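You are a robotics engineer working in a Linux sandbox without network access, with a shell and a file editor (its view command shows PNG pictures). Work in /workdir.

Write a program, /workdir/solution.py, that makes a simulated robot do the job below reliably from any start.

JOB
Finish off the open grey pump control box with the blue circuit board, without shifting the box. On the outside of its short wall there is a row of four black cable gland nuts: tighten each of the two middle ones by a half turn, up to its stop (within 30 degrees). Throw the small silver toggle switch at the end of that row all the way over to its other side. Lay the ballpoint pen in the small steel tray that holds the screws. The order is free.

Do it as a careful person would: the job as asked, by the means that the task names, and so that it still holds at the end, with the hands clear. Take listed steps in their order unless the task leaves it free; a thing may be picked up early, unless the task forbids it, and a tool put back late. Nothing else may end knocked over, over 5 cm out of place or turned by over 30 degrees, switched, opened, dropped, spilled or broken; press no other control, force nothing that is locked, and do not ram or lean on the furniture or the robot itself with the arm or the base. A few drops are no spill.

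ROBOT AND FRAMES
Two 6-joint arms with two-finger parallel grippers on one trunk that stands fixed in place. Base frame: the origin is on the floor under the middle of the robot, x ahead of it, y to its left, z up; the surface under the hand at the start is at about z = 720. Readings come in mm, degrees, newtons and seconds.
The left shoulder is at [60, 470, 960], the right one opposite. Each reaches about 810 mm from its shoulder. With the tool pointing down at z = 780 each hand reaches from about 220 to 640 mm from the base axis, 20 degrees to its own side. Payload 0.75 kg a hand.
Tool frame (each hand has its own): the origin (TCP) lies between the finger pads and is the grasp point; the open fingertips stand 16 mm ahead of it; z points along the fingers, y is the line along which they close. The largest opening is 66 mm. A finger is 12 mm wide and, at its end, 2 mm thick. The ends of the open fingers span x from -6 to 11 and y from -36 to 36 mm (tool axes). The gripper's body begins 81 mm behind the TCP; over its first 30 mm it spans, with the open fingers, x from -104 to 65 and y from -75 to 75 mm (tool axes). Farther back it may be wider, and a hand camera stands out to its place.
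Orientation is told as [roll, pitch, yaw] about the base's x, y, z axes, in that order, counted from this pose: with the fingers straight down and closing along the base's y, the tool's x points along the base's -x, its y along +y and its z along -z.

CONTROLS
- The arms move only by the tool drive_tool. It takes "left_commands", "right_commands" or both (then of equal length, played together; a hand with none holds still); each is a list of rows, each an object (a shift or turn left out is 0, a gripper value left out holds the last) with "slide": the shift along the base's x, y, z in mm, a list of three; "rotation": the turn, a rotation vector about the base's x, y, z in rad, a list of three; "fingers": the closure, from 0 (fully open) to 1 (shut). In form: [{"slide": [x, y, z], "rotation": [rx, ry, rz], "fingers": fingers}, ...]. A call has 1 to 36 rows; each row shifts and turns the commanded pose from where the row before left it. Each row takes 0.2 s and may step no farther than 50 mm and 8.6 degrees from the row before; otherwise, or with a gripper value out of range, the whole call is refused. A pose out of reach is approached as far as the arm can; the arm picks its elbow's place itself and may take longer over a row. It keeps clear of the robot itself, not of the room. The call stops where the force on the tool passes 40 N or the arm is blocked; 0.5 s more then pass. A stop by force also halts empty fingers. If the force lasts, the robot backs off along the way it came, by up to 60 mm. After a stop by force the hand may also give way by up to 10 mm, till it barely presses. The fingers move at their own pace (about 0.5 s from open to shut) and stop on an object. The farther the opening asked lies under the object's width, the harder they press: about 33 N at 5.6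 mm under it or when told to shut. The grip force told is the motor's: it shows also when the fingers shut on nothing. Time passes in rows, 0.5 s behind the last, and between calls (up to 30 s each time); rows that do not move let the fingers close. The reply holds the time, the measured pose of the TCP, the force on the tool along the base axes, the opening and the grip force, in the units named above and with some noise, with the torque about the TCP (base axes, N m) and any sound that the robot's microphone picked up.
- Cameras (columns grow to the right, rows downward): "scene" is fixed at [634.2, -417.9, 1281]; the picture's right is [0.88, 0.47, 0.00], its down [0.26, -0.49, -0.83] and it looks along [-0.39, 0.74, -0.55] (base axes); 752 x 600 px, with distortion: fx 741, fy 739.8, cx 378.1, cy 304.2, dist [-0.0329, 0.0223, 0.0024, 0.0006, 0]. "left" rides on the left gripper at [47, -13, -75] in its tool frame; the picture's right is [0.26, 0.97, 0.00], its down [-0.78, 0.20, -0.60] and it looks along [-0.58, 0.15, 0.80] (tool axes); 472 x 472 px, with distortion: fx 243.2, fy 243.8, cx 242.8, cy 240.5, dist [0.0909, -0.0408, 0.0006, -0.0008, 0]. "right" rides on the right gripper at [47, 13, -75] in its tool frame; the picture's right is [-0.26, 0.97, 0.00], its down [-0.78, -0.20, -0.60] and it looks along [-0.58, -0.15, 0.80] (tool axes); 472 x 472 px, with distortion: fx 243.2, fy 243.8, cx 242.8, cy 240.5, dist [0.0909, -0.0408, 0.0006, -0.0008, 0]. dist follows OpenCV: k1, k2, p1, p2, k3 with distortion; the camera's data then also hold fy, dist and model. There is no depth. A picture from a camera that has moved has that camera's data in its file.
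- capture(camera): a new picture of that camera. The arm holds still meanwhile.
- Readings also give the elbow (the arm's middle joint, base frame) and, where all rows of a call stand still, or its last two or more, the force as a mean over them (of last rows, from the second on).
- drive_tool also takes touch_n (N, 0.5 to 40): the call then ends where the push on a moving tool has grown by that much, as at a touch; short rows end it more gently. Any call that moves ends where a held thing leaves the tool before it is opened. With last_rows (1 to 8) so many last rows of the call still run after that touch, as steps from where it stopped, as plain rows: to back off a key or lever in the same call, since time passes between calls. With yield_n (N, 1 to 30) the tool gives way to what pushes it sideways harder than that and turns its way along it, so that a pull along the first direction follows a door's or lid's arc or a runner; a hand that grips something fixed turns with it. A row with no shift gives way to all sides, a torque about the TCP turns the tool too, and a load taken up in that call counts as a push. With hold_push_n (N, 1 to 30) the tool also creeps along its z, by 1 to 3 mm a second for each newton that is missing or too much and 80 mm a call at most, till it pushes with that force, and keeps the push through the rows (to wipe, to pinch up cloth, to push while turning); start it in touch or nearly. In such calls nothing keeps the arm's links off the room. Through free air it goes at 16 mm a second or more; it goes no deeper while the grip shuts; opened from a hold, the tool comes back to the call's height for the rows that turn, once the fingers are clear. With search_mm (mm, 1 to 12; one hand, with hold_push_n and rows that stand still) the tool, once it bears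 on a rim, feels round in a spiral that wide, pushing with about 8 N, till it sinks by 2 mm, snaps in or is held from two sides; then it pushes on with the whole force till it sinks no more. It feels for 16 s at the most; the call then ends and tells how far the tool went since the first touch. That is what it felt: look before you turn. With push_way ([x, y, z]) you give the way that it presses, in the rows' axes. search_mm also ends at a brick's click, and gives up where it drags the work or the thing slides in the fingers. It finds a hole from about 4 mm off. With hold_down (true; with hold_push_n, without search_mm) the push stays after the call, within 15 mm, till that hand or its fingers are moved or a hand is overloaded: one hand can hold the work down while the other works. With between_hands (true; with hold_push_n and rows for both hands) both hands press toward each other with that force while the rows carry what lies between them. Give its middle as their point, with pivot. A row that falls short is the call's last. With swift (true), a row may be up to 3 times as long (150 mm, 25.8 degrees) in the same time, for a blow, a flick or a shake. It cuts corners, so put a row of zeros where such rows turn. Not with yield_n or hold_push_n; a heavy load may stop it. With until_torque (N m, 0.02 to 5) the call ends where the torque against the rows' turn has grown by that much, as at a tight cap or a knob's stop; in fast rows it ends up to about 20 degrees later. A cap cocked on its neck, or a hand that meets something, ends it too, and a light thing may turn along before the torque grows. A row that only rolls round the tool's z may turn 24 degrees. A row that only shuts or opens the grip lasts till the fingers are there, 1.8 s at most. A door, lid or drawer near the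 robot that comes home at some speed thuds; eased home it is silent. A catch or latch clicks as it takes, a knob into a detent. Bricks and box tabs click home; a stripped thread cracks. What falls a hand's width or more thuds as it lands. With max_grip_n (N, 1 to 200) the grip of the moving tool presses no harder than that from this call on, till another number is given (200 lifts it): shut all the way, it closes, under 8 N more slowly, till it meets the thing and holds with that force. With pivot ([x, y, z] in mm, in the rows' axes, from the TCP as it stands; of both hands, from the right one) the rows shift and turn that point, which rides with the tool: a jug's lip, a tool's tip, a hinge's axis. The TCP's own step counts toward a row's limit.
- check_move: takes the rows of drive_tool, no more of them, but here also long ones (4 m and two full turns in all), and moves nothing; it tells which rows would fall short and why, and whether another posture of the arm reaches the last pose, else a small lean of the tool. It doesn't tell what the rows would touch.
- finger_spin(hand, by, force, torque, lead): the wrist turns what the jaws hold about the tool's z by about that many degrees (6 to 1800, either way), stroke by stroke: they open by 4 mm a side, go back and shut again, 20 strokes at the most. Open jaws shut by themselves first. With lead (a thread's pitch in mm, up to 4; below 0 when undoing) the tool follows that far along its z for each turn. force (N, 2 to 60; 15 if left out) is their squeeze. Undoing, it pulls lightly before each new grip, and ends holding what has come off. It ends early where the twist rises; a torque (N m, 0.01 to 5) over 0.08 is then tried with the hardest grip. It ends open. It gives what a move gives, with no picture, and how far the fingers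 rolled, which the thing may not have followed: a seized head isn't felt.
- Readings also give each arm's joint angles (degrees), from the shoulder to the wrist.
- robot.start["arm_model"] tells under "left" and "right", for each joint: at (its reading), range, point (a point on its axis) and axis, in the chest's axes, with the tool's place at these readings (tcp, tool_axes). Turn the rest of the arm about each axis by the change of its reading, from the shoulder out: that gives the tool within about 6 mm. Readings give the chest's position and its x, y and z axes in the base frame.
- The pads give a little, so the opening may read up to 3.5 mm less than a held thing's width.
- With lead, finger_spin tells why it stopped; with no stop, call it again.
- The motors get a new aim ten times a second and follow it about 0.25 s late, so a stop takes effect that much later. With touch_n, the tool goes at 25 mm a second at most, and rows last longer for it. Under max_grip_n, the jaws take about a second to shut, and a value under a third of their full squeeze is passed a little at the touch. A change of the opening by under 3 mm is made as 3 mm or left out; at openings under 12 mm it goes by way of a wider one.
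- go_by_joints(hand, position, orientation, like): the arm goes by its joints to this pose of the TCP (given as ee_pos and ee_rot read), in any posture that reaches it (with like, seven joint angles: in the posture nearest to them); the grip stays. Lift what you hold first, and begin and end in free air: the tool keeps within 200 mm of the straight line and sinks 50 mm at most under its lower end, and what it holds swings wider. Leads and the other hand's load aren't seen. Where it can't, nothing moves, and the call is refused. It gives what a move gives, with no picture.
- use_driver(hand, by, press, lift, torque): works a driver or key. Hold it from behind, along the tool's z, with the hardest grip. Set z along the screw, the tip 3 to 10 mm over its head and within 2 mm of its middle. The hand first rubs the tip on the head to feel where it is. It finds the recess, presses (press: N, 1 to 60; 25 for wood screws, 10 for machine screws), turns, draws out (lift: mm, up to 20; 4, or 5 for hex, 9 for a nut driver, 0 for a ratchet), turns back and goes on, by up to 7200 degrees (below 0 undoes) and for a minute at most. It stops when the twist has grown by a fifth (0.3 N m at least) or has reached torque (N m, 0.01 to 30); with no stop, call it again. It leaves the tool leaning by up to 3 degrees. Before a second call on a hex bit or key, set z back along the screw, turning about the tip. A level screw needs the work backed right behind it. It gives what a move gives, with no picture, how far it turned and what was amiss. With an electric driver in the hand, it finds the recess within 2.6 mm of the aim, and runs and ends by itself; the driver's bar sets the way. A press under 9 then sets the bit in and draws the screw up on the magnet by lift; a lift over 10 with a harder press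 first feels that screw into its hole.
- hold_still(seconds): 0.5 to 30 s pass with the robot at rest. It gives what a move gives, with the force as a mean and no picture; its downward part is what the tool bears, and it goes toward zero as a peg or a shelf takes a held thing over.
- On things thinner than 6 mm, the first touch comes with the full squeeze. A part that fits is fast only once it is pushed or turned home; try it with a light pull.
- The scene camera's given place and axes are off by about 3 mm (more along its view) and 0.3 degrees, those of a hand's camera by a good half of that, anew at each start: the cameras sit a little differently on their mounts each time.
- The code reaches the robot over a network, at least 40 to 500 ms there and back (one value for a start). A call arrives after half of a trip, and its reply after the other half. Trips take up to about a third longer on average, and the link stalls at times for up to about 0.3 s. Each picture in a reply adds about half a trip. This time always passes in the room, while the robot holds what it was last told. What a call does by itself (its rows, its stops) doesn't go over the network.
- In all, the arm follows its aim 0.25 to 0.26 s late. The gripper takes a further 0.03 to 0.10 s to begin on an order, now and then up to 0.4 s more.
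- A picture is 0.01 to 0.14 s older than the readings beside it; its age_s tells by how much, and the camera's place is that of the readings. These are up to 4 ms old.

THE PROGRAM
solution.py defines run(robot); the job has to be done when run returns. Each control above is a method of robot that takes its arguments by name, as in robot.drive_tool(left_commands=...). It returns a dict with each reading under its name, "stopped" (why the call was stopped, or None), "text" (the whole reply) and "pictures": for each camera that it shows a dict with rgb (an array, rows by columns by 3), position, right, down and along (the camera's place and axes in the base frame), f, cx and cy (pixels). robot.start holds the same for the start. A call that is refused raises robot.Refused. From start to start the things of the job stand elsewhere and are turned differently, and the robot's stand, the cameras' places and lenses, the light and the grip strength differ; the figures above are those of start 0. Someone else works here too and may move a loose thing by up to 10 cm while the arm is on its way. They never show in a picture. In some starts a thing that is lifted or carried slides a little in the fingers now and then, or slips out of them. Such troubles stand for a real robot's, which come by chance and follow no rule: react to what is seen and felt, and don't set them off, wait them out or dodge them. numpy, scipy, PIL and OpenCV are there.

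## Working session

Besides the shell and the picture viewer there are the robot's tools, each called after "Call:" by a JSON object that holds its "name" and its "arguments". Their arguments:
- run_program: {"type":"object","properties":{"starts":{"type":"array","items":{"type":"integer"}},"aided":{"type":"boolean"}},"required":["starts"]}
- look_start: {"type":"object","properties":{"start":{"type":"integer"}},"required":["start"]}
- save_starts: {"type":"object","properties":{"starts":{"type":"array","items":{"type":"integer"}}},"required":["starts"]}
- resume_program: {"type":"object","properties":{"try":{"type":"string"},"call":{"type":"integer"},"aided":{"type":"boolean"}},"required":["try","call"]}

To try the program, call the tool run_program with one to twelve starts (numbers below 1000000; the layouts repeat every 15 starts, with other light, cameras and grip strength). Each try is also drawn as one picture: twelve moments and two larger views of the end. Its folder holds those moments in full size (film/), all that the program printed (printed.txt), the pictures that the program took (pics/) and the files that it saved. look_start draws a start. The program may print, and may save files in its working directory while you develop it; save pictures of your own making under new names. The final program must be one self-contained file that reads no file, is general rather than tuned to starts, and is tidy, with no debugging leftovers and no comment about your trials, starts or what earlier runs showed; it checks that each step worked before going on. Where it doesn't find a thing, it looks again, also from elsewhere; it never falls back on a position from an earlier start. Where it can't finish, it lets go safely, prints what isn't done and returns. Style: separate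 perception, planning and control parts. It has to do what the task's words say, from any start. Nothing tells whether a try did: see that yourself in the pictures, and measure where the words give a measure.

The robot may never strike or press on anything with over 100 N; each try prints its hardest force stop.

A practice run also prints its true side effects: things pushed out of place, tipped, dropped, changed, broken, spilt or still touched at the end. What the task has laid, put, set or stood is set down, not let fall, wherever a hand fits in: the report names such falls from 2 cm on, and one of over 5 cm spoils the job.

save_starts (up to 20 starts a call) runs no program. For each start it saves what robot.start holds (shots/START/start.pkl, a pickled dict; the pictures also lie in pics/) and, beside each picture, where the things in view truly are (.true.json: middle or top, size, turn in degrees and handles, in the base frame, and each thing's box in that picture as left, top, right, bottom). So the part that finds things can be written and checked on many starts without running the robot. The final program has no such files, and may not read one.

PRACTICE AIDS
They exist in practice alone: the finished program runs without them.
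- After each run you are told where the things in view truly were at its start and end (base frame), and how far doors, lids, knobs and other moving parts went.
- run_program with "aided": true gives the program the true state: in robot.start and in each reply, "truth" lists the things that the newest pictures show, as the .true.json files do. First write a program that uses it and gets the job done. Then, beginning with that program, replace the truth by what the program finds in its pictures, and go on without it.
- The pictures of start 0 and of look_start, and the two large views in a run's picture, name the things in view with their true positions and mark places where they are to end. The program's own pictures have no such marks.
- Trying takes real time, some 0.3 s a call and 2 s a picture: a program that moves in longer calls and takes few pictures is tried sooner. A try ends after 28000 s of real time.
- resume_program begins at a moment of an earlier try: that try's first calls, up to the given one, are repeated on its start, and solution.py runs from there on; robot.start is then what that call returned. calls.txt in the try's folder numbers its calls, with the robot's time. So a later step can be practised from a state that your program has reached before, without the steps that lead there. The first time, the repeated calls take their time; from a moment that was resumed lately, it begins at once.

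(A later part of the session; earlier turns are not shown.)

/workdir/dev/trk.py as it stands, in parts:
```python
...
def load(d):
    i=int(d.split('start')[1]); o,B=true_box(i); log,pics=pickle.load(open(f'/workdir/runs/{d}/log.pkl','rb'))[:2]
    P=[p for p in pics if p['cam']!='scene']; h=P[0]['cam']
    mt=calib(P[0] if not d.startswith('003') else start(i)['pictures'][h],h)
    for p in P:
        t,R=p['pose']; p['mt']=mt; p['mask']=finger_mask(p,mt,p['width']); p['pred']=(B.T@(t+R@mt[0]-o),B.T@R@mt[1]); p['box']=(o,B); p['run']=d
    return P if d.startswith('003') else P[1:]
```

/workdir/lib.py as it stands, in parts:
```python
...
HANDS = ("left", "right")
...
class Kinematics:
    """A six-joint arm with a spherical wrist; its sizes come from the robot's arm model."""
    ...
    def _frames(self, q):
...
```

```bash
cd /workdir && cat src/d_things.py src/e_estimate.py
```

```text
# ======================================================================================
# Perception: things on the bench
# ======================================================================================

def rim_outline(_picture=None, _camera=None):
    """The bright rim of the box round its gland end, with the bosses in the corners."""
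    edges = []
    for side, y in zip((-1, 1), RIM_Y):
        boss = np.array([RIM_X[0] + BOSS_RADIUS, y - side * BOSS_RADIUS, RIM_Z])
        facing = side * 135
        edges += [arc(boss, BOSS_RADIUS - 0.5, facing - 45, facing + 45, 8),
                  arc(boss, BOSS_RADIUS - 1, facing + 125, facing + 235, 12),
                  arc(boss, BOSS_HOLE_RADIUS, 360, 30, 12)]
        for inset, sense in ((0, -side), (RIM_WIDTH, side)):
            ends = [[x, y - side * inset, RIM_Z] for x in (boss[0] + BOSS_RADIUS, 110)]
            edges.append(straight_edge(*ends[::sense], 18))
    for inset, sense in ((0, -1), (RIM_WIDTH, 1)):
        ends = [[RIM_X[0] + inset, y, RIM_Z] for y in np.add(RIM_Y, [2 * BOSS_RADIUS, -2 * BOSS_RADIUS])]
        edges.append(straight_edge(*ends[::sense], 30))
    return joined(edges)


def tray_outline(_picture=None, _camera=None):
    """The rim of the tray, which is colder in colour than the wood round it."""
    corners = [arc(np.r_[(TRAY_HALF_SIZE - TRAY_CORNER_RADIUS) * signs, 0], TRAY_CORNER_RADIUS,
                   90 - 90 * k, -90 * k, 9)
               for k, signs in enumerate(((1, 1), (1, -1), (-1, -1), (-1, 1)))]
    return joined(corners + [straight_edge(one.points[-1], other.points[0], 24)
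                             for one, other in zip(corners, corners[1:] + corners[:1])])


def pen_surface(camera, along, across):
    """Points on the side of the pen that faces the camera, or beside the pen."""
    along, across = (part[..., None] for part in np.broadcast_arrays(along, across))
    towards = unit(camera[:3, 3] * [0, 1, 1])
    bulge = np.sqrt(np.maximum(np.interp(along, *PEN_PROFILE.T) ** 2 - across ** 2, 0))
    return along * X_AXIS + across * np.cross(towards, X_AXIS) + bulge * towards


def pen_outline(_picture=None, camera=shift(500 * Z_AXIS)):
    """The pen's flanks, which are dark up to the barrel, and the ends of its ring and sleeve."""
    def edge(points, signed):
        return Outline(points, unit(np.gradient(points, axis=0)), np.broadcast_to(signed, len(points)))

    along = np.r_[-65:-55:2, -51:-22:1.5, -18:58:4, 63, 67]
    edges = [edge(pen_surface(camera, along, side * np.interp(along, *PEN_PROFILE.T))[::side],
                  along[::side] < PEN_SLEEVE[1]) for side in (-1, 1)]
    edges += [edge(pen_surface(camera, x, np.linspace(3, -3, count)[::sense]), True)
              for x, sense, count in ((PEN_RING[0], 1, 6), (PEN_RING[1], -1, 6), (PEN_SLEEVE[1], 1, 10))]
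    return joined(edges + [edge(pen_surface(camera, PEN_HALF_LENGTH, np.linspace(-1, 1, 3)), False)])


def sleeve_contrast(picture, camera):
    """By how much the pen's sleeve is darker than the least bright of the four things round it."""
    def levels(along, across):
        points = pen_surface(camera, np.array(along, float)[:, None], np.array(across, float))
        return np.log(10 + picture.brightness(picture.project(camera, points))).mean(1)

    core, length = np.linspace(-2.5, 2.5, 6), np.arange(PEN_SLEEVE[0] + 4, PEN_SLEEVE[1] - 3)
    sleeve = levels(length, core)
    ring = levels(np.arange(-2, 2.1, 0.5) + np.mean(PEN_RING), core).max()
    cone = levels(PEN_RING[0] - np.arange(2, 5), core).min()
    barrel = levels(PEN_SLEEVE[1] + np.arange(3, 14), core).mean()
    sides = [np.median(levels(length, side * np.arange(6, 9)) - sleeve) for side in (-1, 1)]
    return min(ring - sleeve[:6].mean(), 2 * (ring - cone), barrel - sleeve[-8:].mean(),
               np.mean(sides) + min(sides))


def pen_likeness(picture, camera, x, y, yaw):
    """How much a grey streak looks like the pen: ends on the wood, a black grip, a light barrel.

    Gives the place near by at which the score is highest.
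    """
    along, across = np.meshgrid(np.arange(-110.0, 111), np.arange(-19.0, 20))
    body = np.clip(np.interp(along, *PEN_PROFILE.T, -9, -9) + 1.5 - np.abs(across), 0, 2)
    shading = body * np.where(along < PEN_SLEEVE[1], 1, np.abs(across) / 8 - 0.3)

    def correlation(patch, template):
        relief = np.median(patch[np.abs(across[:, 0]) > 8], axis=0) - patch
        return cv2.matchTemplate(relief, template[3:-3, 20:-20].astype(np.float32), cv2.TM_CCOEFF_NORMED)

    pose = shift([x, y, HEIGHTS["pen"]]) @ turn(Z_AXIS * yaw)
    pixels = picture.project(camera, apply(pose, np.stack([along, across, 0 * along], axis=-1)))
    patch = np.log(12 + cv2.remap(picture.rgb, pixels.astype(np.float32), None, cv2.INTER_LINEAR))
    warmth, light = patch[..., 0] - patch[..., 2], patch.mean(2)
    _, score, _, (column, row) = cv2.minMaxLoc(correlation(warmth, body) + correlation(light, shading))
    axis = np.s_[row + 14:row + 19, column:column + 181]
    step = np.median(light[axis].max(0)[75:135]) - np.median(light[axis].max(0)[38:66])
    blueness = max(0, -0.05 - np.median(warmth[axis][:, 30:150]))
    score = (score * np.clip(0.5 + step, 0, 1) - 3 * blueness) * picture.shows(pixels[axis]).mean()
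    return Place(score, *apply(pose, [column - 20, row - 3, 0])[:2], yaw)


def heads_side(picture, camera):
    """1 if the screws' heads lie towards the tray's x, else -1; they are warmer in colour."""
    warmth = picture.by_warmth()
    levels = []
    for side in (-1, 1):
        x, y = np.meshgrid(side * np.arange(8.0, 18), np.arange(-42.0, 43))
        levels.append(np.log(warmth.brightness(picture.project(camera, np.stack([x, y, 0 * x - 8], -1)))).mean())
    return 1 if levels[1] > levels[0] else -1


def box_places(picture, camera):
    return search_bench(picture, camera, rim_outline(), HEIGHTS["box"], np.arange(-90, 91, 2.5), 2)


def tray_places(picture, camera):
    return search_bench(picture.by_warmth(), camera, tray_outline(), HEIGHTS["tray"], range(0, 180, 4), 2)


def pen_places(picture, camera):
    streaks = search_bench(picture.by_warmth(), camera, pen_outline(), HEIGHTS["pen"], range(0, 180, 3), 60)
    return sorted((max(pen_likeness(picture, camera, x, y, yaw + flip) for flip in (0, 180))
                   for _, x, y, yaw in streaks), reverse=True)[:2]


def is_box(_picture, match):
    return match.support > 0.3


def is_tray(picture, match):
    """A weak match counts unless the picture shows the tray clearly somewhere else."""
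    if not 0.35 < match.support < 0.7:
        return match.support >= 0.7
    middle = BENCH_GRID.mean((0, 1))
    place = tray_places(picture, shift([*middle, HEIGHTS["tray"]]) @ match.camera)[0]
    return place.score < MODELS["tray"].clear_score or np.linalg.norm(middle - place[1:3]) < 15


def is_pen(picture, match, least=0.48):
    return match.support + sleeve_contrast(picture, match.camera) > least


def pen_in_tray(picture, camera):
    """Whether a picture of the tray from above shows the pen with its middle well inside."""
    tray = shift([*BENCH_GRID.mean((0, 1)), 0])
    dark_end, spread = subset(pen_outline(), pen_outline().signed), np.diag(np.square([4, 4, 5, 0.5, 8, 4]))
    for _, x, y, yaw in search_bench(picture, tray @ camera, dark_end, 0, range(0, 360, 5), 15):
        guess = inverse(shift([x, y, 0]) @ turn(Z_AXIS * yaw)) @ tray @ camera
        match = best_match(picture, pen_outline, ORIGIN, guess, spread)
        middle = (camera @ inverse(match.camera))[:2, 3]
        if np.all(np.abs(middle) < TRAY_HALF_SIZE - 12) and is_pen(picture, match, 0.7):
            return True
    return False


def seen_grip(picture, mount, grip):
    """The tool in the frame of the pen that it holds, which may have slid from the given grip."""
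    match = best_match(picture, pen_outline, ORIGIN, grip @ mount, np.diag(np.square([6, 0.7, 2, 0.3, 5, 1])))
    return match.camera @ inverse(mount) if is_pen(picture, match, 0.6) else grip


# How a thing is found: its likeliest places in an overview and the score that leaves little
# doubt; its outline, the point that matters most, the grey in which its edges show best, and
# the test of a close match.
Model = namedtuple("Model", "places clear_score outline centre prepare convinces")
MODELS = {"box": Model(box_places, 0.5, box_outline, GLAND_ROW, lambda picture: picture, is_box),
          "tray": Model(tray_places, 0.48, tray_outline, ORIGIN, lambda picture: picture.by_warmth(), is_tray),
          "pen": Model(pen_places, 1.1, pen_outline, ORIGIN, lambda picture: picture, is_pen)}

# ======================================================================================
# Perception: one estimate of the arms' errors and the things' places
# ======================================================================================

class Estimate:
    """A Kalman filter over the arms' reading errors, the scene camera and the things.

    Per arm it keeps six joint offsets and a small free error of the tool; per thing x, y, z
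    and yaw.  Each fitted outline ties a camera to a thing.
    """

    ARM_SPREAD = [1.0, 1.5, 2.0, 3.0, 3.0, 3.0, 1.5, 1.5, 1.5, 0.4, 0.4, 0.4]

    def __init__(self, kinematics):
        self.kinematics = kinematics
        self.slots = {"left": np.arange(0, 12), "right": np.arange(12, 24), "scene": np.arange(24, 30),
                      "box": np.arange(30, 34), "tray": np.arange(34, 38), "pen": np.arange(38, 42)}
        self.state = np.zeros(42)
        self.covariance = np.diag(np.square(self.ARM_SPREAD * 2 + [4, 4, 4, 0.4, 0.4, 0.4] + [1] * 12))
        self.found = set()
        self.mounts = {}
        self.last_joints = {}

    def loosen(self, name, spread):
        self.covariance[self.slots[name], self.slots[name]] += np.square(spread)

    def turn_round(self, thing):
        self.state[self.slots[thing][3]] += 180

    def note_posture(self, hand, joints):
        """An arm's errors drift as its posture changes."""
        travel = np.linalg.norm(joints - self.last_joints.get(hand, joints))
        self.last_joints[hand] = joints
        drift = np.sqrt(0.02 + travel / 60)
        self.loosen(hand, np.r_[drift * np.array([0.1, 0.1, 0.15, 0.6, 0.5, 0.5]),
                                np.full(3, 0.4 + 0.6 * drift), np.full(3, 0.1)])

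    def pose(self, thing, state=None):
        values = (self.state if state is None else state)[self.slots[thing]]
        return shift(values[:3]) @ turn(Z_AXIS * values[3])

    def tool(self, hand, joints, state=None):
        """Where the tool truly is when the joints read so."""
        errors = (self.state if state is None else state)[self.slots[hand]]
        tool = self.kinematics[hand].tool(joints + errors[:6])
        return nudged(tool, errors[6:], tool[:3, 3])

    def joints(self, hand, tool):
        """What the joints must read for the tool truly to be there; None if out of reach."""
        errors = self.state[self.slots[hand]]
        joints = self.kinematics[hand].joints(nudged(tool, -errors[6:], tool[:3, 3]))
        return None if joints is None else joints - errors[:6]

    def camera(self, picture, thing=None, state=None):
        """The pose of a picture's camera, in the base frame or in that of a thing."""
        state = self.state if state is None else state
        if picture.name == "scene":
            camera = nudged(picture.told_pose, state[self.slots["scene"]], picture.told_pose[:3, 3])
        else:
            camera = self.tool(picture.name, picture.joints, state) @ self.mounts[picture.name]
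        return camera if thing is None else inverse(self.pose(thing, state)) @ camera

    def _slopes(self, picture, thing, centre, state):
        camera = self.camera(picture, thing, state)
        slopes = np.zeros((6, len(state)))
        for slot in np.r_[self.slots[picture.name], self.slots[thing]]:
            trial = state.copy()
            trial[slot] += 0.01
            slopes[:, slot] = step_between(camera, self.camera(picture, thing, trial), centre) / 0.01
        return camera, slopes

    def expect(self, picture, thing, centre):
        """The camera's pose in the thing's frame, with its covariance."""
        camera, slopes = self._slopes(picture, thing, centre, self.state)
        return camera, slopes @ self.covariance @ slopes.T

    def absorb(self, picture, thing, centre, match):
        """Take over a match that was fitted against expect()."""
        state = self.state
        for _ in range(4):
            camera, slopes = self._slopes(picture, thing, centre, state)
            spread = slopes @ self.covariance @ slopes.T
            gain = self.covariance @ slopes.T @ np.linalg.inv(spread)
            state = self.state + gain @ (step_between(camera, match.camera, centre)
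                                         + slopes @ (state - self.state))
        remaining = np.linalg.inv(np.linalg.inv(spread) + match.information)
        self.covariance = self.covariance - gain @ (spread - remaining) @ gain.T
        self.covariance = (self.covariance + self.covariance.T) / 2
        self.state = state

    def suppose(self, thing, place, picture):
        """Start afresh with a thing at a place where an overview seems to show it."""
        slots, model = self.slots[thing], MODELS[thing]
        self.found.add(thing)
        self.state[slots] = place.x, place.y, HEIGHTS[thing], place.yaw
        self.covariance[slots, :] = self.covariance[:, slots] = 0
        self.loosen(thing, [40, 40, 0.5, 8])
        expected, spread = self.expect(picture, thing, model.centre)
        outline = rim_outline if thing == "box" else model.outline
        match = fit_outline(model.prepare(picture), outline, model.centre, expected, spread, expected, (3, 2, 2))
        self.absorb(picture, thing, model.centre, match)
        self.loosen(thing, [3, 3, 0, 1])


def best_match(picture, model, centre, expected, spread):
    """Fit from the expected pose and from the likeliest others; keep the best supported."""
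    guesses = [expected] + likely_cameras(picture, model, centre, expected, spread, 5)
    matches = [fit_outline(picture, model, centre, expected, spread, guess, (5, 3, 2, 2))
               for guess in guesses]
    return max(matches, key=lambda match: match.support - 0.002 * match.strain)


def find_mount(picture, told_tool):
    """How the hand camera sits on the tool, from the outline of the open fingers."""
    told = inverse(told_tool) @ picture.told_pose
    spread = np.diag(np.square([2.5, 2.5, 2.5, 0.3, 0.3, 0.3]))
    return best_match(picture, finger_outline, TIPS, told, spread)
```

```bash
cd /workdir && cat src/f_planning.py src/g_penplan.py; cat dev/hook.py dev/x6.py dev/pens.py
```

```text
# ======================================================================================
# Planning
# ======================================================================================

CLUTTER_HEIGHT = 16.0   # of the flat things on the bench, which the hand's body must pass over
JOINT_RESERVE = 2.0
SIDE_ROLL = {"left": 90, "right": -90}   # fingers one above the other, camera on the arm's own side

Strokes = namedtuple("Strokes", "merit gland attitude first last")
Push = namedtuple("Push", "merit start end")
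View = namedtuple("View", "merit tool")


def attitude(heading, dip, roll):
    """A tool that points along heading and dips by dip; with roll 0 its camera is underneath."""
    return turn(Z_AXIS * heading) @ turn(Y_AXIS * (90 + dip)) @ turn(Z_AXIS * roll)


@functools.lru_cache(maxsize=None)
def hand_points(opening):
    """Points on the fingers and on the hand's body, in the tool frame."""
    corners = np.array([finger_section(side, opening, back)[[0, 1, 3, 2]]
                        for side in (-1, 1) for back in (*range(0, 30, 2), 35, 45, 55)])
    fingers = np.linspace(corners, np.roll(corners, 1, axis=1), 4, endpoint=False).reshape(-1, 3)
    body = [point for block in HAND_BLOCKS
            for point in itertools.product(*(np.linspace(*span, 3) for span in block))]
    return fingers, np.array(body)


def _outside(excess):
    return (np.linalg.norm(np.maximum(excess, 0), axis=-1) + np.minimum(excess.max(-1), 0)).min()


def gap_to_block(points, block):
    low, high = np.transpose(block)
    return _outside(np.maximum(low - points, points - high))


def gap_to_rod(points, pose, discs):
    """Distance to discs (from, to, radius) on a pose's z axis."""
    local = apply(inverse(pose), points)
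    along, radial = local[:, 2:], np.hypot(local[:, :1], local[:, 1:2])
    start, end, radius = np.transpose(discs)
    return _outside(np.stack([np.maximum(start - along, along - end), radial - radius], axis=-1))


def gap_to_lever(points, position):
    return gap_to_rod(points, toggle_lever(position), [(0, TOGGLE_LENGTH - 1, TOGGLE_RADIUS)])


def nut_grip(gland, upright, angle):
    """The tool, in the box's frame, on the flat that faces angle (clockwise from the top).

    Only the roll differs from the upright attitude, so the hand drives the nut like a
    universal joint while the rest of the arm stands still.
    """
    pointing = upright[:3, 2]
    across = unit(np.cross(turn(X_AXIS * angle)[:3, 2], pointing))
    across *= np.sign(across @ upright[:3, 0])
    out = HEX_START + 1.6 + (gland.flats / 2 + 0.7) * np.hypot(*pointing[1:])
    pose = shift([-out, gland.y, 0])
    pose[:3, :3] = np.column_stack([across, np.cross(pointing, across), pointing])
    return pose @ shift(-TIPS)


def nut_opening(gland):
    return 1.3 * gland.flats + 9


class Planner:
    """Chooses poses and routes that an arm reaches and that keep the hand off the things."""

    def __init__(self, estimate):
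        self.estimate = estimate

    def freedom(self, hand, tool):
        return self.estimate.kinematics[hand].freedom(self.estimate.joints(hand, tool))

    def gap(self, points, touched=None):
        """The least distance of points from the robot's plate and from the box with its fittings."""
        gaps = [gap_to_block(points, PLATFORM)]
        if "box" in self.estimate.found:
            points = apply(inverse(self.estimate.pose("box")), points)
            gaps.append(gap_to_block(points, ((0, RIM_X[1]), RIM_Y, (-GLAND_HEIGHT, RIM_Z))))
            gaps.append(gap_to_rod(points, toggle_lever(0), [(TOGGLE_PIVOT[0], 0, TOGGLE_BUSH_RADIUS)]))
            gaps += [gap_to_rod(points, shift(Y_AXIS * gland.y) @ turn(Y_AXIS * -90), gland_slices(gland))
                     for gland in GLANDS if gland != touched]
            if touched != "toggle":
                gaps += [gap_to_lever(points, position) for position in (UP, DOWN)]
        return min(gaps)

    def clearance(self, tool, opening, touched=None):
        """The hand's least distance from everything but the thing it is meant to touch."""
        fingers, body = (apply(tool, points) for points in hand_points(round(opening)))
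        return min(self.gap(np.vstack([fingers, body]), touched),
                   body[:, 2].min() - BENCH_Z - CLUTTER_HEIGHT,
                   np.inf if touched == "bench" else fingers[:, 2].min() - BENCH_Z)

    def route(self, hand, start, tool, opening):
        """Postures between which the arm can swing safely, the last of them at the tool pose."""
        estimate = self.estimate
        here = estimate.tool(hand, start)
        room = min(40, *(0.8 * self.clearance(end, opening) - 1 for end in (here, tool)))
        for lifts in ((0, 0), (0, 50), (50, 0), (50, 50), (0, 110), (110, 0), (110, 110), (180, 180)):
            stations = [shift(Z_AXIS * lift) @ end for lift, end in zip(lifts, (here, tool)) if lift]
            if any(self.freedom(hand, station) < JOINT_RESERVE / 2 for station in stations + [tool]):
                continue
            postures = [estimate.joints(hand, station) for station in stations + [tool]]
            if all(self.clearance(estimate.tool(hand, joints), opening) >= room
                   for a, b in zip([start] + postures, postures) for joints in np.linspace(a, b, 25)):
                return postures
        raise StepFailed(f"the {hand} arm has no clear way")

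    def wall_view(self, hand, point, distance, dip, aside):
        """A tool pose that points at a point of the gland wall, about so far from the arm's side."""
        box, views, wanted = self.estimate.pose("box"), [], -aside * np.sign(SIDE_ROLL[hand])
        for heading in range(-60, 61, 5):
            tool = box @ shift(point) @ attitude(heading, dip, SIDE_ROLL[hand]) @ shift(-distance * Z_AXIS)
            freedom = self.freedom(hand, tool)
            if freedom > 2 * JOINT_RESERVE and self.clearance(tool, FULL_OPENING) > 12:
                views.append((3 * min(freedom, 12) + 0.2 * freedom - abs(heading - wanted), tool))
        if not views:
            raise StepFailed(f"the {hand} hand gets no view of the gland wall")
        return max(views, key=lambda view: view[0])[1]

    def bench_view(self, hand, point, distance, like=None):
        """A view of a point on the bench, from above or with the hand turned like a given pose."""
        way, views = point - self.estimate.kinematics[hand].shoulder, []
        if like is None:
            like = attitude(np.degrees(np.arctan2(way[1], way[0])), 90, 0)
        for lean in itertools.product(range(-40, 41, 10), range(-40, 41, 10), [0]):
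            tool = shift(point) @ turn(lean) @ shift(-like[:3, 3]) @ like @ shift(-distance * Z_AXIS)
            if self.freedom(hand, tool) > 2 * JOINT_RESERVE and self.clearance(tool, FULL_OPENING) > 15:
                views.append(View(-np.linalg.norm(lean) - 0.01 * np.linalg.norm(way), tool))
        return max(views, key=lambda view: view.merit, default=None)

    def strokes(self, hand, gland):
        """The attitude and range of roll in which the hand can turn a nut; None if there is none."""
        box, best = self.estimate.pose("box"), None

        def usable(upright, angle):
            tool = box @ nut_grip(gland, upright, angle)
            return (self.freedom(hand, tool) > JOINT_RESERVE
                    and min(self.clearance(tool, opening, gland)
                            for opening in (gland.flats + 2, nut_opening(gland))) > 2.5)

        for heading, dip in itertools.product(sorted(range(-36, 37, 2), key=abs), (28, 31)):
            slant = abs(heading) + 0.7 * (dip - 28)
            upright = attitude(heading, dip, SIDE_ROLL[hand])
            middle = 0.3 * heading
            if (best and best.merit >= 64 + 12 - slant) or not usable(upright, middle):
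                continue
            ends = []
            for step in (-2, 2):
                angle = middle
                while abs(angle + step) <= 42 and usable(upright, angle + step):
                    angle += step
                ends.append(angle)
            freedom = min(self.freedom(hand, box @ nut_grip(gland, upright, angle)) for angle in ends)
            merit = min(ends[1] - ends[0], 64) + 2 * min(freedom, 6) - slant
            if ends[1] - ends[0] >= 30 and (best is None or merit > best.merit):
                half = min(33, (ends[1] - ends[0]) / 2)
                middle = np.clip(heading / 2, ends[0] + half, ends[1] - half)
                best = Strokes(merit, gland, upright, middle - half, middle + half)
        return best

    def toggle_push(self, hand, position):
        """An upright stroke of the shut fingers that throws the lever out of its position."""
        box, best = self.estimate.pose("box"), None
        contact = apply(toggle_lever(position), Z_AXIS * (TOGGLE_LENGTH - 3))
        for heading, dip in itertools.product(sorted(range(-70, 71, 5), key=abs), (28, 36, 44)):
            slant = 0.5 * abs(heading) + 0.7 * (dip - 28)
            if best and best.merit >= 16 - slant:
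                continue
            level = shift(contact) @ attitude(heading, dip, SIDE_ROLL[hand]) @ shift(5 * Z_AXIS - TIPS)
            if self.freedom(hand, box @ level) < JOINT_RESERVE:
                continue
            path = [shift(Z_AXIS * position * height) @ level for height in np.arange(22, -22, -0.5)]
            fingers = [apply(tool, hand_points(0)[0]) for tool in path]
            first = next(k for k, points in enumerate(fingers) if gap_to_lever(points, position) < 6)
            last = next(k for k, points in enumerate(fingers) if gap_to_lever(points, -position) < 0)
            tools = [box @ tool for tool in path[first:last + 8:4]]
            freedom = min(self.freedom(hand, tool) for tool in tools)
            if freedom > JOINT_RESERVE and min(self.clearance(tool, 0, "toggle") for tool in tools) > 2.5:
                merit = 2 * min(freedom, 8) - slant
                if best is None or merit > best.merit:
                    best = Push(merit, path[first], path[last])
        return best


PEN_OPENING, PEN_RELEASE, PEN_STANDOFF = 26, 17, 45.0
CARRY_LIFT = 35.0   # the pen travels low, just clear of the things on the bench

Pick = namedtuple("Pick", "merit grip lean")
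Lay = namedtuple("Lay", "merit pen")
# grip is the tool in the pen's frame, release the pen in the tray's frame as the fingers open.
Errand = namedtuple("Errand", "merit grip way release")


def pen_grip(heading, rake, lean):
    """The tool in the pen's frame, raked along it and leant about it, its tips on the bench."""
    tool = turn(X_AXIS * lean) @ turn(Y_AXIS * rake) @ attitude(heading, 90, 0) @ shift(-TIPS)
    lowest = apply(tool, hand_points(round(2 * PEN_RADIUS))[0])[:, 2].min()
    return tool @ shift(Z_AXIS * (lowest + PEN_RADIUS) / -tool[2, 2])


def pen_rests():
    """The pen's poses in the tray, which is too short for it.

    One end lies on the floor beside the screws, and the other leans on the far rim.
    """
    for side, heading in itertools.product((-1, 1), (0, 180)):
        floor = np.array([-29.0, -45.0 * side, TRAY_SHEET + 2 - TRAY_HEIGHT])
        way = unit([-4.0, TRAY_HALF_SIZE[1] * side, PEN_RADIUS] - floor)
        yaw, rise = np.degrees([np.arctan2(way[1], way[0]), np.arcsin(way[2])])
        yield (shift(floor + PEN_HALF_LENGTH * way) @ turn(Z_AXIS * yaw) @ turn(Y_AXIS * -rise)
               @ turn(Z_AXIS * heading))


def gap_in_tray(points):
    """How far points stand above the tray's floor, walls and screws."""
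    heights = np.where(np.any(np.abs(points[:, :2]) > TRAY_HALF_SIZE - 5, axis=1), 0, TRAY_SHEET - TRAY_HEIGHT)
    for block in (SCREW_SHANKS, SCREW_HEADS):
        low, high = np.transpose(block)
        heights[np.all((points > low - 2) & (points < high + 2), axis=1, where=[True, True, False])] = high[2]
    return np.min(points[:, 2] - heights)


def yaw_and_roll(pose):
    return np.degrees([np.arctan2(pose[1, 0], pose[0, 0]), np.arctan2(pose[2, 1], pose[2, 2])])


class PenPlanner:
    """Chooses how one hand takes the pen, carries it and lays it down."""

    def __init__(self, planner, hand):
        self.planner, self.estimate, self.hand = planner, planner.estimate, hand

    def _ease(self, tools, grip):
        """A merit for the reach and the room that these poses leave; None if either is too small."""
        freedom = min(self.planner.freedom(self.hand, tool) for tool in tools)
        if freedom < 2 * JOINT_RESERVE:
            return None
        pen = apply(inverse(grip), np.linspace(-X_AXIS, X_AXIS, 15) * PEN_HALF_LENGTH)
        room = min(self.planner.clearance(tool, PEN_OPENING, "bench") for tool in tools)
        if room < 6 or min(self.planner.gap(apply(tool, pen)) for tool in tools) < 2 * PEN_RADIUS:
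            return None
        return 2 * min(freedom, 14) + 2 * min(room, 20)

    def picks(self):
        pen = self.estimate.pose("pen")
        for heading, rake, lean in itertools.product((0, 180), range(-50, 51, 10), range(-21, 22, 7)):
            grip = pen_grip(heading, rake, lean)
            eases = [self._ease([pen @ tool], tool) for tool in (grip, grip @ shift(-PEN_STANDOFF * Z_AXIS))]
            if None not in eases:
                off_sleeve = max(0, (grip @ self.estimate.mounts[self.hand])[0, 3])
                yield Pick(min(eases) - 0.015 * rake ** 2 - 0.15 * lean ** 2 - 0.15 * off_sleeve, grip, lean)

    def lays(self, pick):
        tray, fingers = self.estimate.pose("tray"), hand_points(PEN_RELEASE)[0]
        for rest, lean in itertools.product(pen_rests(), range(-36, 37, 12)):
            pen = rest @ turn(X_AXIS * (lean - pick.lean))
            ease = self._ease([tray @ pen @ pick.grip], pick.grip)
            if ease is not None:
                drop = max(1.5, 2 - gap_in_tray(apply(pen @ pick.grip, fingers)))
                yield Lay(ease - 0.01 * lean ** 2 - 2 * drop + 10 * rest[2, 0], shift(drop * Z_AXIS) @ pen)

    def carry(self, grip, start, end):
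        """Tool poses that take the pen, level, from over one pose to over another; None if none do."""
        (first_yaw, first_roll), (last_yaw, last_roll) = yaw_and_roll(start), yaw_and_roll(end)
        short_way = wrap(last_yaw - first_yaw)
        for swivel in (short_way, short_way - 360 * np.sign(short_way)):
            count = int(max(np.linalg.norm((end - start)[:2, 3]) / 12, abs(swivel) / 4, 3))
            stations = np.linspace([*start[:2, 3], first_yaw, first_roll],
                                   [*end[:2, 3], first_yaw + swivel, last_roll], count + 1)
            tools = [shift([x, y, HEIGHTS["pen"] + CARRY_LIFT]) @ turn(Z_AXIS * yaw) @ turn(X_AXIS * roll) @ grip
                     for x, y, yaw, roll in stations]
            if self._ease(tools, grip) is not None:
                return tools
        return None

    def lookouts(self, errand):
        """Poses at the end of the way from which the camera sees past the fingers to the tray."""
        forward = unit(errand.way[-1][:3, 0] * [1, 1, 0])
        tools = [shift(step * forward) @ errand.way[-1] for step in (-40, 0, 40)]
        return [tool for tool in tools if self._ease([tool], errand.grip) is not None]

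    def errand(self):
        """The best pick and lay with a way between them; None if this hand has none."""
        pen, tray = self.estimate.pose("pen"), self.estimate.pose("tray")
        pairs = [(pick.merit + lay.merit, pick.grip, lay.pen) for pick in self.picks() for lay in self.lays(pick)]
        for merit, grip, release in sorted(pairs, key=lambda pair: -pair[0]):
            if way := self.carry(grip, pen, tray @ release):
                return Errand(merit, grip, way, release)
        return None


# ---- development log ----
import pickle,sys,time
np.set_printoptions(suppress=True,precision=1,linewidth=220)
_OUT=open('out.txt','w'); _LOG=[]; _T={}; _T0={}
def pr(*a): print(' '.join(' '.join(str(x) for x in a).split()),file=_OUT,flush=True)
def _truth(r):
    for t in r.get('truth',[]): _T[t['name']]=t; _T0.setdefault(t['name'],t)
def _ts():
    if not _T: return ''
    g=lambda n:_T.get(n,{}).get('now')
    d=[np.array(_T[n]['pivot'])-_T0[n]['pivot'] for n in ('solar gland nut',) if n in _T]
    pen=_T.get('ballpoint pen'); moved=pen and pen['centre']!=_T0['ballpoint pen']['centre']
    return '| %s %s %s %s'%(g('pump gland nut'),g('solar gland nut'),g('mode switch'),d[0].astype(int) if d else '')+(' tray %s'%_T['screw tray']['centre'] if 'screw tray' in _T and _T['screw tray']['centre']!=_T0['screw tray']['centre'] else '')+(' pen %s %s %s'%(np.array(pen['centre']).astype(int),pen['yaw'],pen.get('foot_top_z')) if moved else '')
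def _caller():
    f=sys._getframe(2); n=[]
    while f and len(n)<2:
        if f.f_code.co_name not in ('follow','trace','swing','_d','_c'): n.append(f.f_code.co_name)
        f=f.f_back
    return '<'.join(n)
_drive0,_follow0,_cap0,_abs0,_na0=Arm._drive,Arm.follow,Rig.capture,Estimate.absorb,nut_angle
def follow(self,path,*a,**k): self.goal=path[-1]; return _follow0(self,path,*a,**k)
def _d(self,*a,**k):
    r=_drive0(self,*a,**k); R=self.rig.readings; _truth(R); E=self.rig.estimate
    B=np.eye(4) if _PEN or 'box' not in E.found else inverse(E.pose('box')); g=E.tool(self.hand,getattr(self,'goal',self.joints()))
    snd=[l for l in R['text'].split('\n') if 'sound' in l or 'hear' in l or 'short' in l]
    pr(self.hand[0],_caller(),apply(B,self.tips()),'miss',step_between(B@g,B@self.tool(),apply(B@g,TIPS))[:3],'w',self.opening(),'F',int(np.linalg.norm(self.reading('ft_force'))),_ts(),r or '',*snd); return r
def _c(self,name):
    class R:
        def capture(s,camera): r=rb.capture(camera=camera); _truth(r); return r
    rb=self.robot; self.robot=R()
    try: p=_cap0(self,name)
    finally: self.robot=rb
    d=dict(p.__dict__); d['rgb']=p.rgb.astype(np.uint8); del d['grey']; p.number=len(_LOG); E=self.estimate
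    _LOG.append(dict(p=d,tag=_caller(),truth=dict(_T),state=E.state.copy(),cov=E.covariance.copy(),found=set(E.found),mounts=dict(E.mounts),fits={})); return p
def _a(self,p,thing,centre,m):
    pr('  look',p.number,p.name,thing,step_between(self.camera(p,thing),m.camera,centre),'sup',round(m.support,2),'strain',round(m.strain,1)); _LOG[p.number]['fits'][thing]=m.camera
    _abs0(self,p,thing,centre,m)
def nut_angle(p,cam,g):
    a=_na0(p,cam,g); pr('  angle',g.y,a); return a
_bm0=best_match
def best_match(p,model,c,e,sp):
    m=_bm0(p,model,c,e,sp); pr('  match',getattr(p,'number',''),model.__name__,round(m.support,2),round(m.strain,1)); return m
Arm._drive,Arm.follow,Rig.capture,Estimate.absorb=_d,follow,_c,_a
_PEN=[]
_pa0,_su0=PenMover.attempt,Estimate.suppose
def _pa(self): _PEN.append(1); return _pa0(self)
def _su(self,thing,place,p): pr('SUPPOSE',thing,p.name,round(float(place[0]),2),np.array(place[1:])); return _su0(self,thing,place,p)
def _fi(self,*a): pr('FAIL',*a); Exception.__init__(self,*a)
PenMover.attempt,Estimate.suppose,StepFailed.__init__=_pa,_su,_fi
_sg0,_pit0=seen_grip,pen_in_tray
def seen_grip(p,m,g):
    r=_sg0(p,m,g); pr('  slid',step_between(np.eye(4),g@inverse(r),ORIGIN)); return r
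def pen_in_tray(p,c):
    r=_pit0(p,c); pr('  in tray',r); return r
_run0=run
def run(robot):
    _truth(robot.start); t=time.process_time()
    try: _run0(robot)
    finally: pr('cpu',round(time.process_time()-t)); pickle.dump((_LOG,{k:v for k,v in robot.start.items() if k!='pictures'}),open('log.pkl','wb'))

NutTurner.attempt=ToggleThrower.attempt=lambda self:None
import sys,re,pickle
for d in sys.argv[1:]:
    o=[]
    for t in open(d+'/out.txt'):
        t=t.strip(); g=lambda r:(re.search(r,t) or [0,''])[1]
        if t.startswith(('FAIL','in tray')) or 'stopped' in t or 'thud' in t: o.append('<'+re.sub(r'\[.*\]','',t)[:110]+'>')
        elif t.startswith('SUPPOSE'): o.append('S'+t.split()[1][0]+t.split()[2][0]+t.split()[3])
        elif t.startswith('match') and ('pen_' in t or 'tray_' in t):
            if not (o and o[-1].startswith('p') and last==t.split()[1]): o.append(t.split()[2][0]+t.split()[3][1:])
            last=t.split()[1]
        elif t.startswith('slid'): v=g(r'\[(.*)\]').split(); o.append('sl(%s,%s,%s)'%(v[0],v[2],v[4]))
        elif re.match(r'. (relax|move<_set_down)',t) or (re.match(r'. move<_pick',t) and float(g(r'\[(.*?)\]').split()[2])<732):
            if float(g(r' w (\S+)'))<12 or 'pick' in t: o.append('%s(z%s m%s F%s)'%(t[2],g(r'\[(.*?)\]').split()[2],g(r'miss \[(.*?)\]').split()[2],g(r' F (\d+)')))
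    print(d.split('start')[1],*o)
```

```bash
cd /workdir && grep -n "out of reach" -r runs/018_start58/out.txt | cut -c1-900 | head -5
```

```text
34:r _carry<attempt [339.9 32. 756.1] miss [-14.9 -41. -1.6] w 8.3 F 9 | 0.0 0.0 -25.0 [0 0 0] pen [340 27 753] 170.0 [745.0, 761.0] right hand out of reach, approached as far as the arm can: row 22 (row 22: the arm would meet the robot's body; short by 4.0 mm and 1.0 degrees)
35:r move<_carry [340.5 32.2 756.4] miss [ 23.7 -28.5 -1.2] w 8.3 F 11 | 0.0 0.0 -25.0 [0 0 0] pen [341 27 753] 170.0 [745.0, 762.0] right hand out of reach, approached as far as the arm can: row 1 (row 1: the arm would meet the robot's body; short by 8.0 mm and 7.0 degrees)
```

```bash
cd /workdir && sed -n 20,75p runs/018_start58/out.txt | cut -c1-230; ls runs/018_start58 runs/018_start58/film
```

```text
r travel<_view [ 272.4 -255.6 830.6] miss [1.3 0.7 0.7] w 66.0 F 2 | 0.0 0.0 -25.0 [0 0 0]
match 6 pen_outline 0.68 4.8
look 6 right pen [-3. 3.3 3.6 -0.4 0.4 -2.9] sup 0.68 strain 4.8
r travel<_pick [ 241.6 -247.7 761.3] miss [-1.3 -0.7 -3.1] w 26.0 F 4 | 0.0 0.0 -25.0 [0 0 0]
match 7 pen_outline 0.7 1.7
look 7 right pen [ 1.4 -0.6 1.1 0.1 0.1 0.5] sup 0.7 strain 1.7
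r move<_pick [ 233.1 -242.8 738.8] miss [-2.1 -1.9 -2.2] w 26.0 F 5 | 0.0 0.0 -25.0 [0 0 0]
match 8 pen_outline 0.75 0.4
look 8 right pen [ 0.4 0. -0. -0.1 0.2 -0.1] sup 0.75 strain 0.4
r settle<_pick [ 235. -240. 741.5] miss [-0.9 0.1 0.4] w 26.0 F 3 | 0.0 0.0 -25.0 [0 0 0]
r move<_pick [ 232.9 -235.7 726. ] miss [3.3 0. 5.1] w 24.5 F 19 | 0.0 0.0 -25.0 [0 0 0]
r relax<_pick [ 231.9 -236.3 726.2] miss [-1. -0.7 0.2] w 25.7 F 7 | 0.0 0.0 -25.0 [0 0 0]
r grip<_pick [ 232. -236.6 726.3] miss [-0.9 -1. 0.3] w 8.2 F 1 | 0.0 0.0 -25.0 [0 0 0] pen [ 228 -241 724] -60.0 [717.0, 731.0]
r move<_pick [ 229.5 -235.7 758.3] miss [-0.1 0. 0.9] w 8.2 F 4 | 0.0 0.0 -25.0 [0 0 0] pen [ 225 -240 756] -59.0 [748.0, 763.0]
r _carry<attempt [339.9 32. 756.1] miss [-14.9 -41. -1.6] w 8.3 F 9 | 0.0 0.0 -25.0 [0 0 0] pen [340 27 753] 170.0 [745.0, 761.0] right hand out of reach, approached as far as the arm can: row 22 (row 22: the arm would meet the ro
r move<_carry [340.5 32.2 756.4] miss [ 23.7 -28.5 -1.2] w 8.3 F 11 | 0.0 0.0 -25.0 [0 0 0] pen [341 27 753] 170.0 [745.0, 762.0] right hand out of reach, approached as far as the arm can: row 1 (row 1: the arm would meet the robo
match 9 tray_outline 0.73 2.0
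look 9 right tray [-1.1 1.8 -2.6 0.3 1.1 1.5] sup 0.73 strain 2.0
match 10 pen_outline 0.78 0.7
slid [-1.8 0.2 0.1 -0. -3.5 0.2]
r move<_lay [376.3 42.8 750.2] miss [ 23.8 -29.4 -3.3] w 8.3 F 1 | 0.0 0.0 -25.0 [0 0 0] pen [377 41 749] 167.0 [736.0, 762.0]
match 11 tray_outline 0.73 0.7
look 11 right tray [ 1. -1.6 0.1 -0.2 -0.3 0.1] sup 0.73 strain 0.7
match 12 pen_outline 0.78 0.1
slid [-0. 0.2 0.1 -0. -0.1 0.2]
r move<_lay [376.5 39.2 747.2] miss [ 24.7 -32.8 -6.2] w 8.3 F 19 | 0.0 0.0 -25.0 [0 0 0] pen [377 36 746] 167.0 [733.0, 759.0]
match 13 tray_outline 0.73 0.1
look 13 right tray [ 0.1 0.1 -0.2 0. 0. -0. ] sup 0.73 strain 0.1
r settle<_lay [377.5 35.4 756.6] miss [ 21.7 -32. -5.5] w 8.3 F 13 | 0.0 0.0 -25.0 [0 0 0] pen [378 31 756] 165.0 [746.0, 765.0]
r settle<_lay [383.3 39.3 762.1] miss [ 22.8 -33.2 -3.3] w 8.3 F 3 | 0.0 0.0 -25.0 [0 0 0] pen [383 35 761] 166.0 [751.0, 771.0]
r settle<_lay [380.9 46.1 770.3] miss [ 24.2 -30. 7.5] w 8.3 F 21 | 0.0 0.0 -25.0 [0 0 0] pen [381 42 769] 167.0 [758.0, 781.0]
r settle<_lay [380.2 41.5 767.3] miss [ 24.3 -31.5 7.6] w 8.3 F 20 | 0.0 0.0 -25.0 [0 0 0] pen [380 38 766] 166.0 [755.0, 777.0]
r settle<_lay [380.4 41.7 767.2] miss [ 24.3 -31.6 7. ] w 8.3 F 20 | 0.0 0.0 -25.0 [0 0 0] pen [381 38 766] 166.0 [755.0, 777.0]
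r settle<_lay [380.1 41.4 766.6] miss [ 24. -32. 6.4] w 8.3 F 17 | 0.0 0.0 -25.0 [0 0 0] pen [380 37 765] 166.0 [755.0, 776.0]
r settle<_lay [378.1 39.3 762.4] miss [ 22. -34.1 2.2] w 8.3 F 15 | 0.0 0.0 -25.0 [0 0 0] pen [378 35 761] 167.0 [750.0, 773.0]
r settle<_lay [378.3 40.4 762.5] miss [ 22.3 -33.2 2.5] w 8.3 F 2 | 0.0 0.0 -25.0 [0 0 0] pen [379 36 761] 167.0 [750.0, 773.0]
r move<_set_down [378.9 37.4 738.9] miss [ 27.2 -34.6 4.5] w 8.2 F 15 | 0.0 0.0 -25.0 [0 0 0] tray [359.0, 94.0, 728.0] pen [380 34 738] 168.0 [722.0, 753.0]
r relax<_set_down [398.9 7.3 747.6] miss [ 20. -30. 8.8] w 8.2 F 23 | 0.0 0.0 -25.0 [0 0 0] tray [359.0, 94.0, 728.0] pen [399 4 747] 136.0 [730.0, 763.0]
r grip<_set_down [399.3 7.2 747.5] miss [ 20.4 -30.1 8.6] w 17.2 F 4 | 0.0 0.0 -25.0 [0 0 0] tray [359.0, 94.0, 728.0] pen [401 8 733] 137.0 [716.0, 750.0]
r move<_set_down [369.7 29.2 776.7] miss [ 23.4 -33.3 -0.9] w 17.2 F 13 | 0.0 0.0 -25.0 [0 0 0] tray [359.0, 94.0, 728.0] pen [401 8 733] 137.0 [716.0, 750.0]
r travel<park [ 320.3 -448.1 1036.2] miss [ 23.7 -25.1 2.3] w 17.2 F 9 | 0.0 0.0 -25.0 [0 0 0] tray [359.0, 94.0, 728.0] pen [401 8 733] 137.0 [716.0, 750.0]
l travel<_view [361.5 97.5 850.8] miss [0.9 0.7 0.7] w 66.0 F 4 | 0.0 0.0 -25.0 [0 0 0] tray [359.0, 94.0, 728.0] pen [401 8 733] 137.0 [716.0, 750.0]
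match 14 tray_outline 0.78 8.0
look 14 left tray [-2.5 -0.3 0. 0.2 0.4 0.4] sup 0.78 strain 8.0
match 14 pen_outline 0.36 0.2
match 14 pen_outline 0.44 2.1
match 14 pen_outline 0.32 0.2
match 14 pen_outline 0.38 0.6
match 14 pen_outline 0.49 0.6
match 14 pen_outline 0.39 2.3
match 14 pen_outline 0.46 0.7
match 14 pen_outline 0.48 2.8
match 14 pen_outline 0.46 2.3
match 14 pen_outline 0.64 5.2
match 14 pen_outline 0.43 2.5
match 14 pen_outline 0.41 0.6
runs/018_start58:
calls.txt
film
film.png
log.pkl
out.txt
pics
printed.txt
solution.py

runs/018_start58/film:
00_0s.png
01_19s.png
02_42s.png
03_61s.png
04_79s.png
05_100s.png
06_116s.png
07_150s.png
08_175s.png
09_212s.png
10_237s.png
11_265s.png
```

View /workdir/v/a.png

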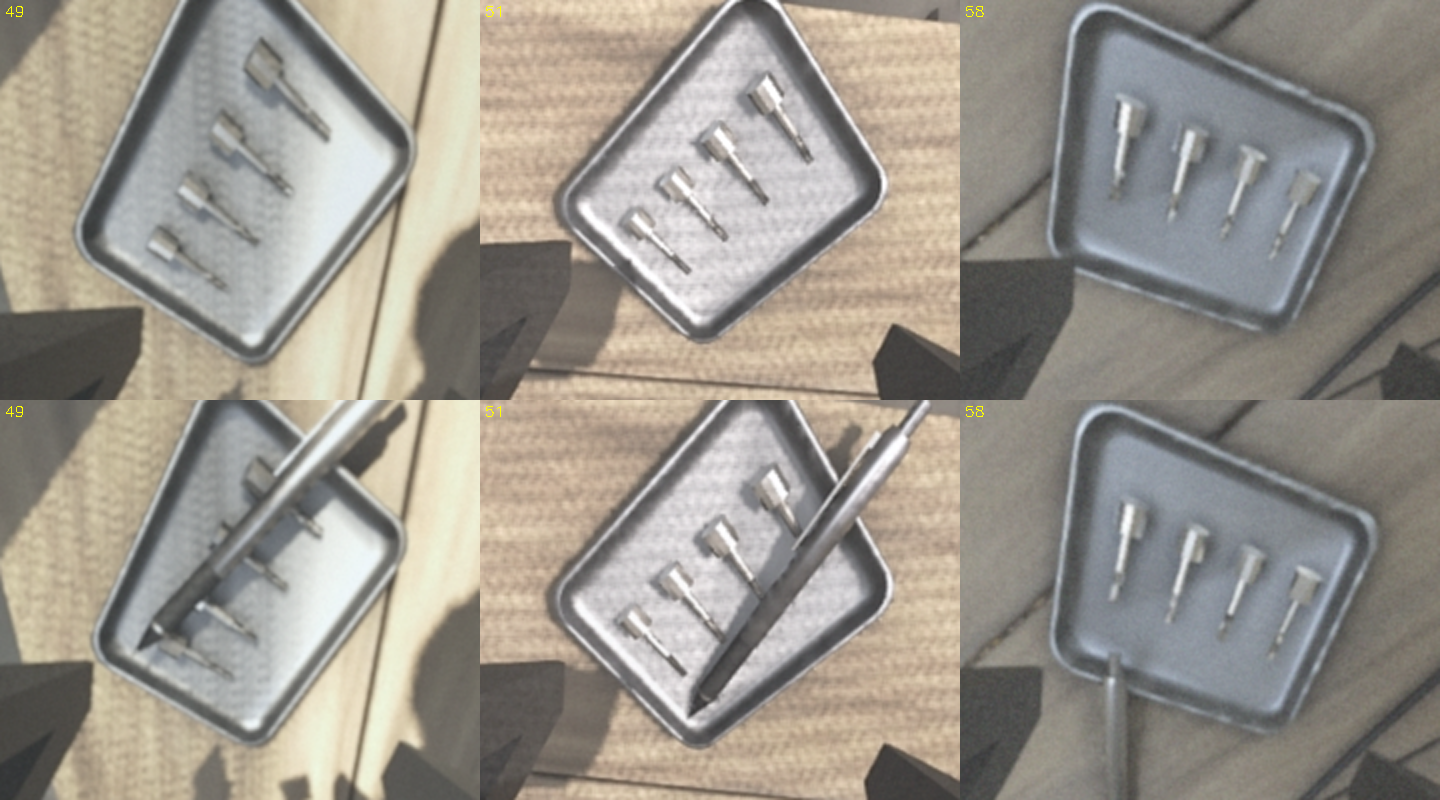

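```bash
cd /workdir && cat dev/t44.py | head -40; sed -n 1,60p runs/018_start58/calls.txt | cut -c1-150 | sed -n 20,32p; cat > dev/t53.py <<'E'
import sys; sys.path.insert(0,'/workdir')
from lib import *
import pickle
np.set_printoptions(suppress=True,precision=1,linewidth=200)
L,st=pickle.load(open('runs/018_start58/log.pkl','rb'))
K={h:Kinematics(st,h) for h in HANDS}
for i in (8,9,10,11):
    p=L[i]['p']; q=p['joints']; F=K[p['name']]._frames(q)
    print(i,p['name'],q); print(F[:,:3,3]); print(F[-1][:3,:3]*100)
print({k:v for k,v in st.items() if k not in('truth','arm_model','text')})
E
python dev/t53.py
```

```text
from u2 import *
def logs(pat='01[67]*'):
    for f in sorted(glob.glob(f'/workdir/runs/{pat}/log.pkl')):
        L,st=pickle.load(open(f,'rb')); yield f.split('/')[-2],L,st
def est(l,st):
    E=Estimate({h:Kinematics(st,h) for h in HANDS}); E.state=l['state'].copy(); E.covariance=l['cov'].copy(); E.found=l['found']; E.mounts=l['mounts']; return E
def penrect(p,cam,res=.125,hx=80,hy=11):
    tw=unit(cam[:3,3]*[0,1,1]); left=np.cross(tw,X_AXIS)
    X,Y=np.meshgrid(np.arange(-hx,hx,res),np.arange(hy,-hy,-res)); U=p.project(cam,X[...,None]*X_AXIS+Y[...,None]*left).astype(np.float32)
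    return cv2.remap(p.rgb,U,None,cv2.INTER_CUBIC).clip(0,255)
if __name__=='__main__':
    ims=[]
    for name,L,st in logs():
        c=[l for l in L if 'pen' in l['fits'] and '_pick' in l['tag']]
        if not c: continue
        l=c[0]; p=unpack(l['p']); cam=l['fits']['pen']; im=penrect(p,cam,.2); im=(255*(im/np.percentile(im,99.5)).clip(0,1)**.8).astype(np.uint8)[:,:,::-1].copy()
        for x in range(-69,70,3):
            for s in (-1,1): cv2.circle(im,(int((x+80)/.2),int((11-s*np.interp(x,*PEN_PROFILE.T))/.2)),0,(0,255,0))
        cv2.putText(im,name[4:]+str(cam[:3,3].astype(int)),(4,14),0,.45,(0,255,255),1); ims.append(im)
    G=grid(ims,2); t=cv2.imread('/workdir/runs/017_start44/pics/032_right.png')[:330]; t2=cv2.imread('/workdir/runs/017_start44/pics/012_right.png')[:330]
    cv2.imwrite('/workdir/v/t44.png',np.vstack([G,np.pad(np.hstack([t,t2]),((0,0),(0,G.shape[1]-944),(0,0)))]))
20 59.8 s drive_tool
21 61.4 s drive_tool
22 63.0 s drive_tool
23 65.8 s drive_tool
24 73.7 s drive_tool
25 78.7 s drive_tool
26 79.5 s drive_tool
27 79.6 s capture
28 79.9 s capture
29 87.1 s drive_tool
30 87.2 s capture
31 87.5 s capture
32 94.8 s drive_tool
8 right [ 38.6  22.9 134.8  34.8  32.7  63.1]
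[[  60.  -470.   960.1]
 [  60.  -470.   960.1]
 [ 194.1 -362.9 1213.2]
 [ 283.1 -291.9  935.7]
 [ 283.1 -291.9  935.7]
 [ 230.4 -255.1  746.6]]
[[-52.3  81.1 -26.4]
 [ 79.8  57.4  18.4]
 [ 30.1 -11.4 -94.7]]
9 right [ 69.4  48.4  74.9 -28.9  43.7 -84.3]
[[  60.  -470.   960.1]
 [  60.  -470.   960.1]
 [ 152.7 -222.9 1114.7]
 [ 240.7   11.8  949.9]
 [ 240.7   11.8  949.9]
 [ 322.1   39.1  769.6]]
[[ 90.9  -8.9  40.8]
 [-15.7 -97.8  13.7]
 [ 38.7 -18.8 -90.3]]
10 right [ 69.4  48.4  74.9 -28.9  43.7 -84.3]
[[  60.  -470.   960.1]
 [  60.  -470.   960.1]
 [ 152.7 -222.9 1114.7]
 [ 240.7   11.8  949.9]
 [ 240.7   11.8  949.9]
 [ 322.1   39.1  769.6]]
[[ 90.9  -8.9  40.8]
 [-15.7 -97.8  13.7]
 [ 38.7 -18.8 -90.3]]
11 right [ 64.8  56.8  56.9 -18.1  55.1 -95.9]
[[  60.  -470.   960.1]
 [  60.  -470.   960.1]
 [ 180.6 -213.3 1074.5]
 [ 297.5   35.3  954. ]
 [ 297.5   35.3  954. ]
 [ 361.4   51.7  765.5]]
[[ 93.4 -15.6  32. ]
 [-19.2 -97.8   8.2]
 [ 30.  -13.8 -94.4]]
{'stopped': None, 'time_s': 0.0, 'left_ee_pos': [330.9, 127.7, 1047.3], 'left_ee_rot': [0.6, 0.5, 0.0], 'left_ft_force': [-1.0, 0.0, 0.3], 'left_wrist_torque': [0.02, -0.04, 0.0], 'left_gripper_width': 66.0, 'left_grasp_force': 0.1, 'left_joint angles': [51.6, 15.9, 0.0, 71.4, 0.0, 93.5, 51.6], 'left_elbow': [146.9, 361.0, 1232.0], 'right_ee_pos': [396.1, -277.3, 1006.8], 'right_ee_rot': [-0.4, 0.5, 0.1], 'right_ft_force': [0.2, -0.2, 0.3], 'right_wrist_torque': [0.03, 0.0, 0.03], 'right_gripper_width': 66.0, 'right_grasp_force': 0.1, 'right_joint angles': [29.9, 6.5, 0.0, 92.0, -0.1, 82.1, 29.9], 'right_elbow': [140.9, -422.9, 1251.1], 'chest position': [-0.0, 0.0, 960.1], 'chest axes': [[1.0, -0.0002, 0.0], [0.0002, 1.0, 0.0], [0.0, 0.0, 1.0]]}
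```

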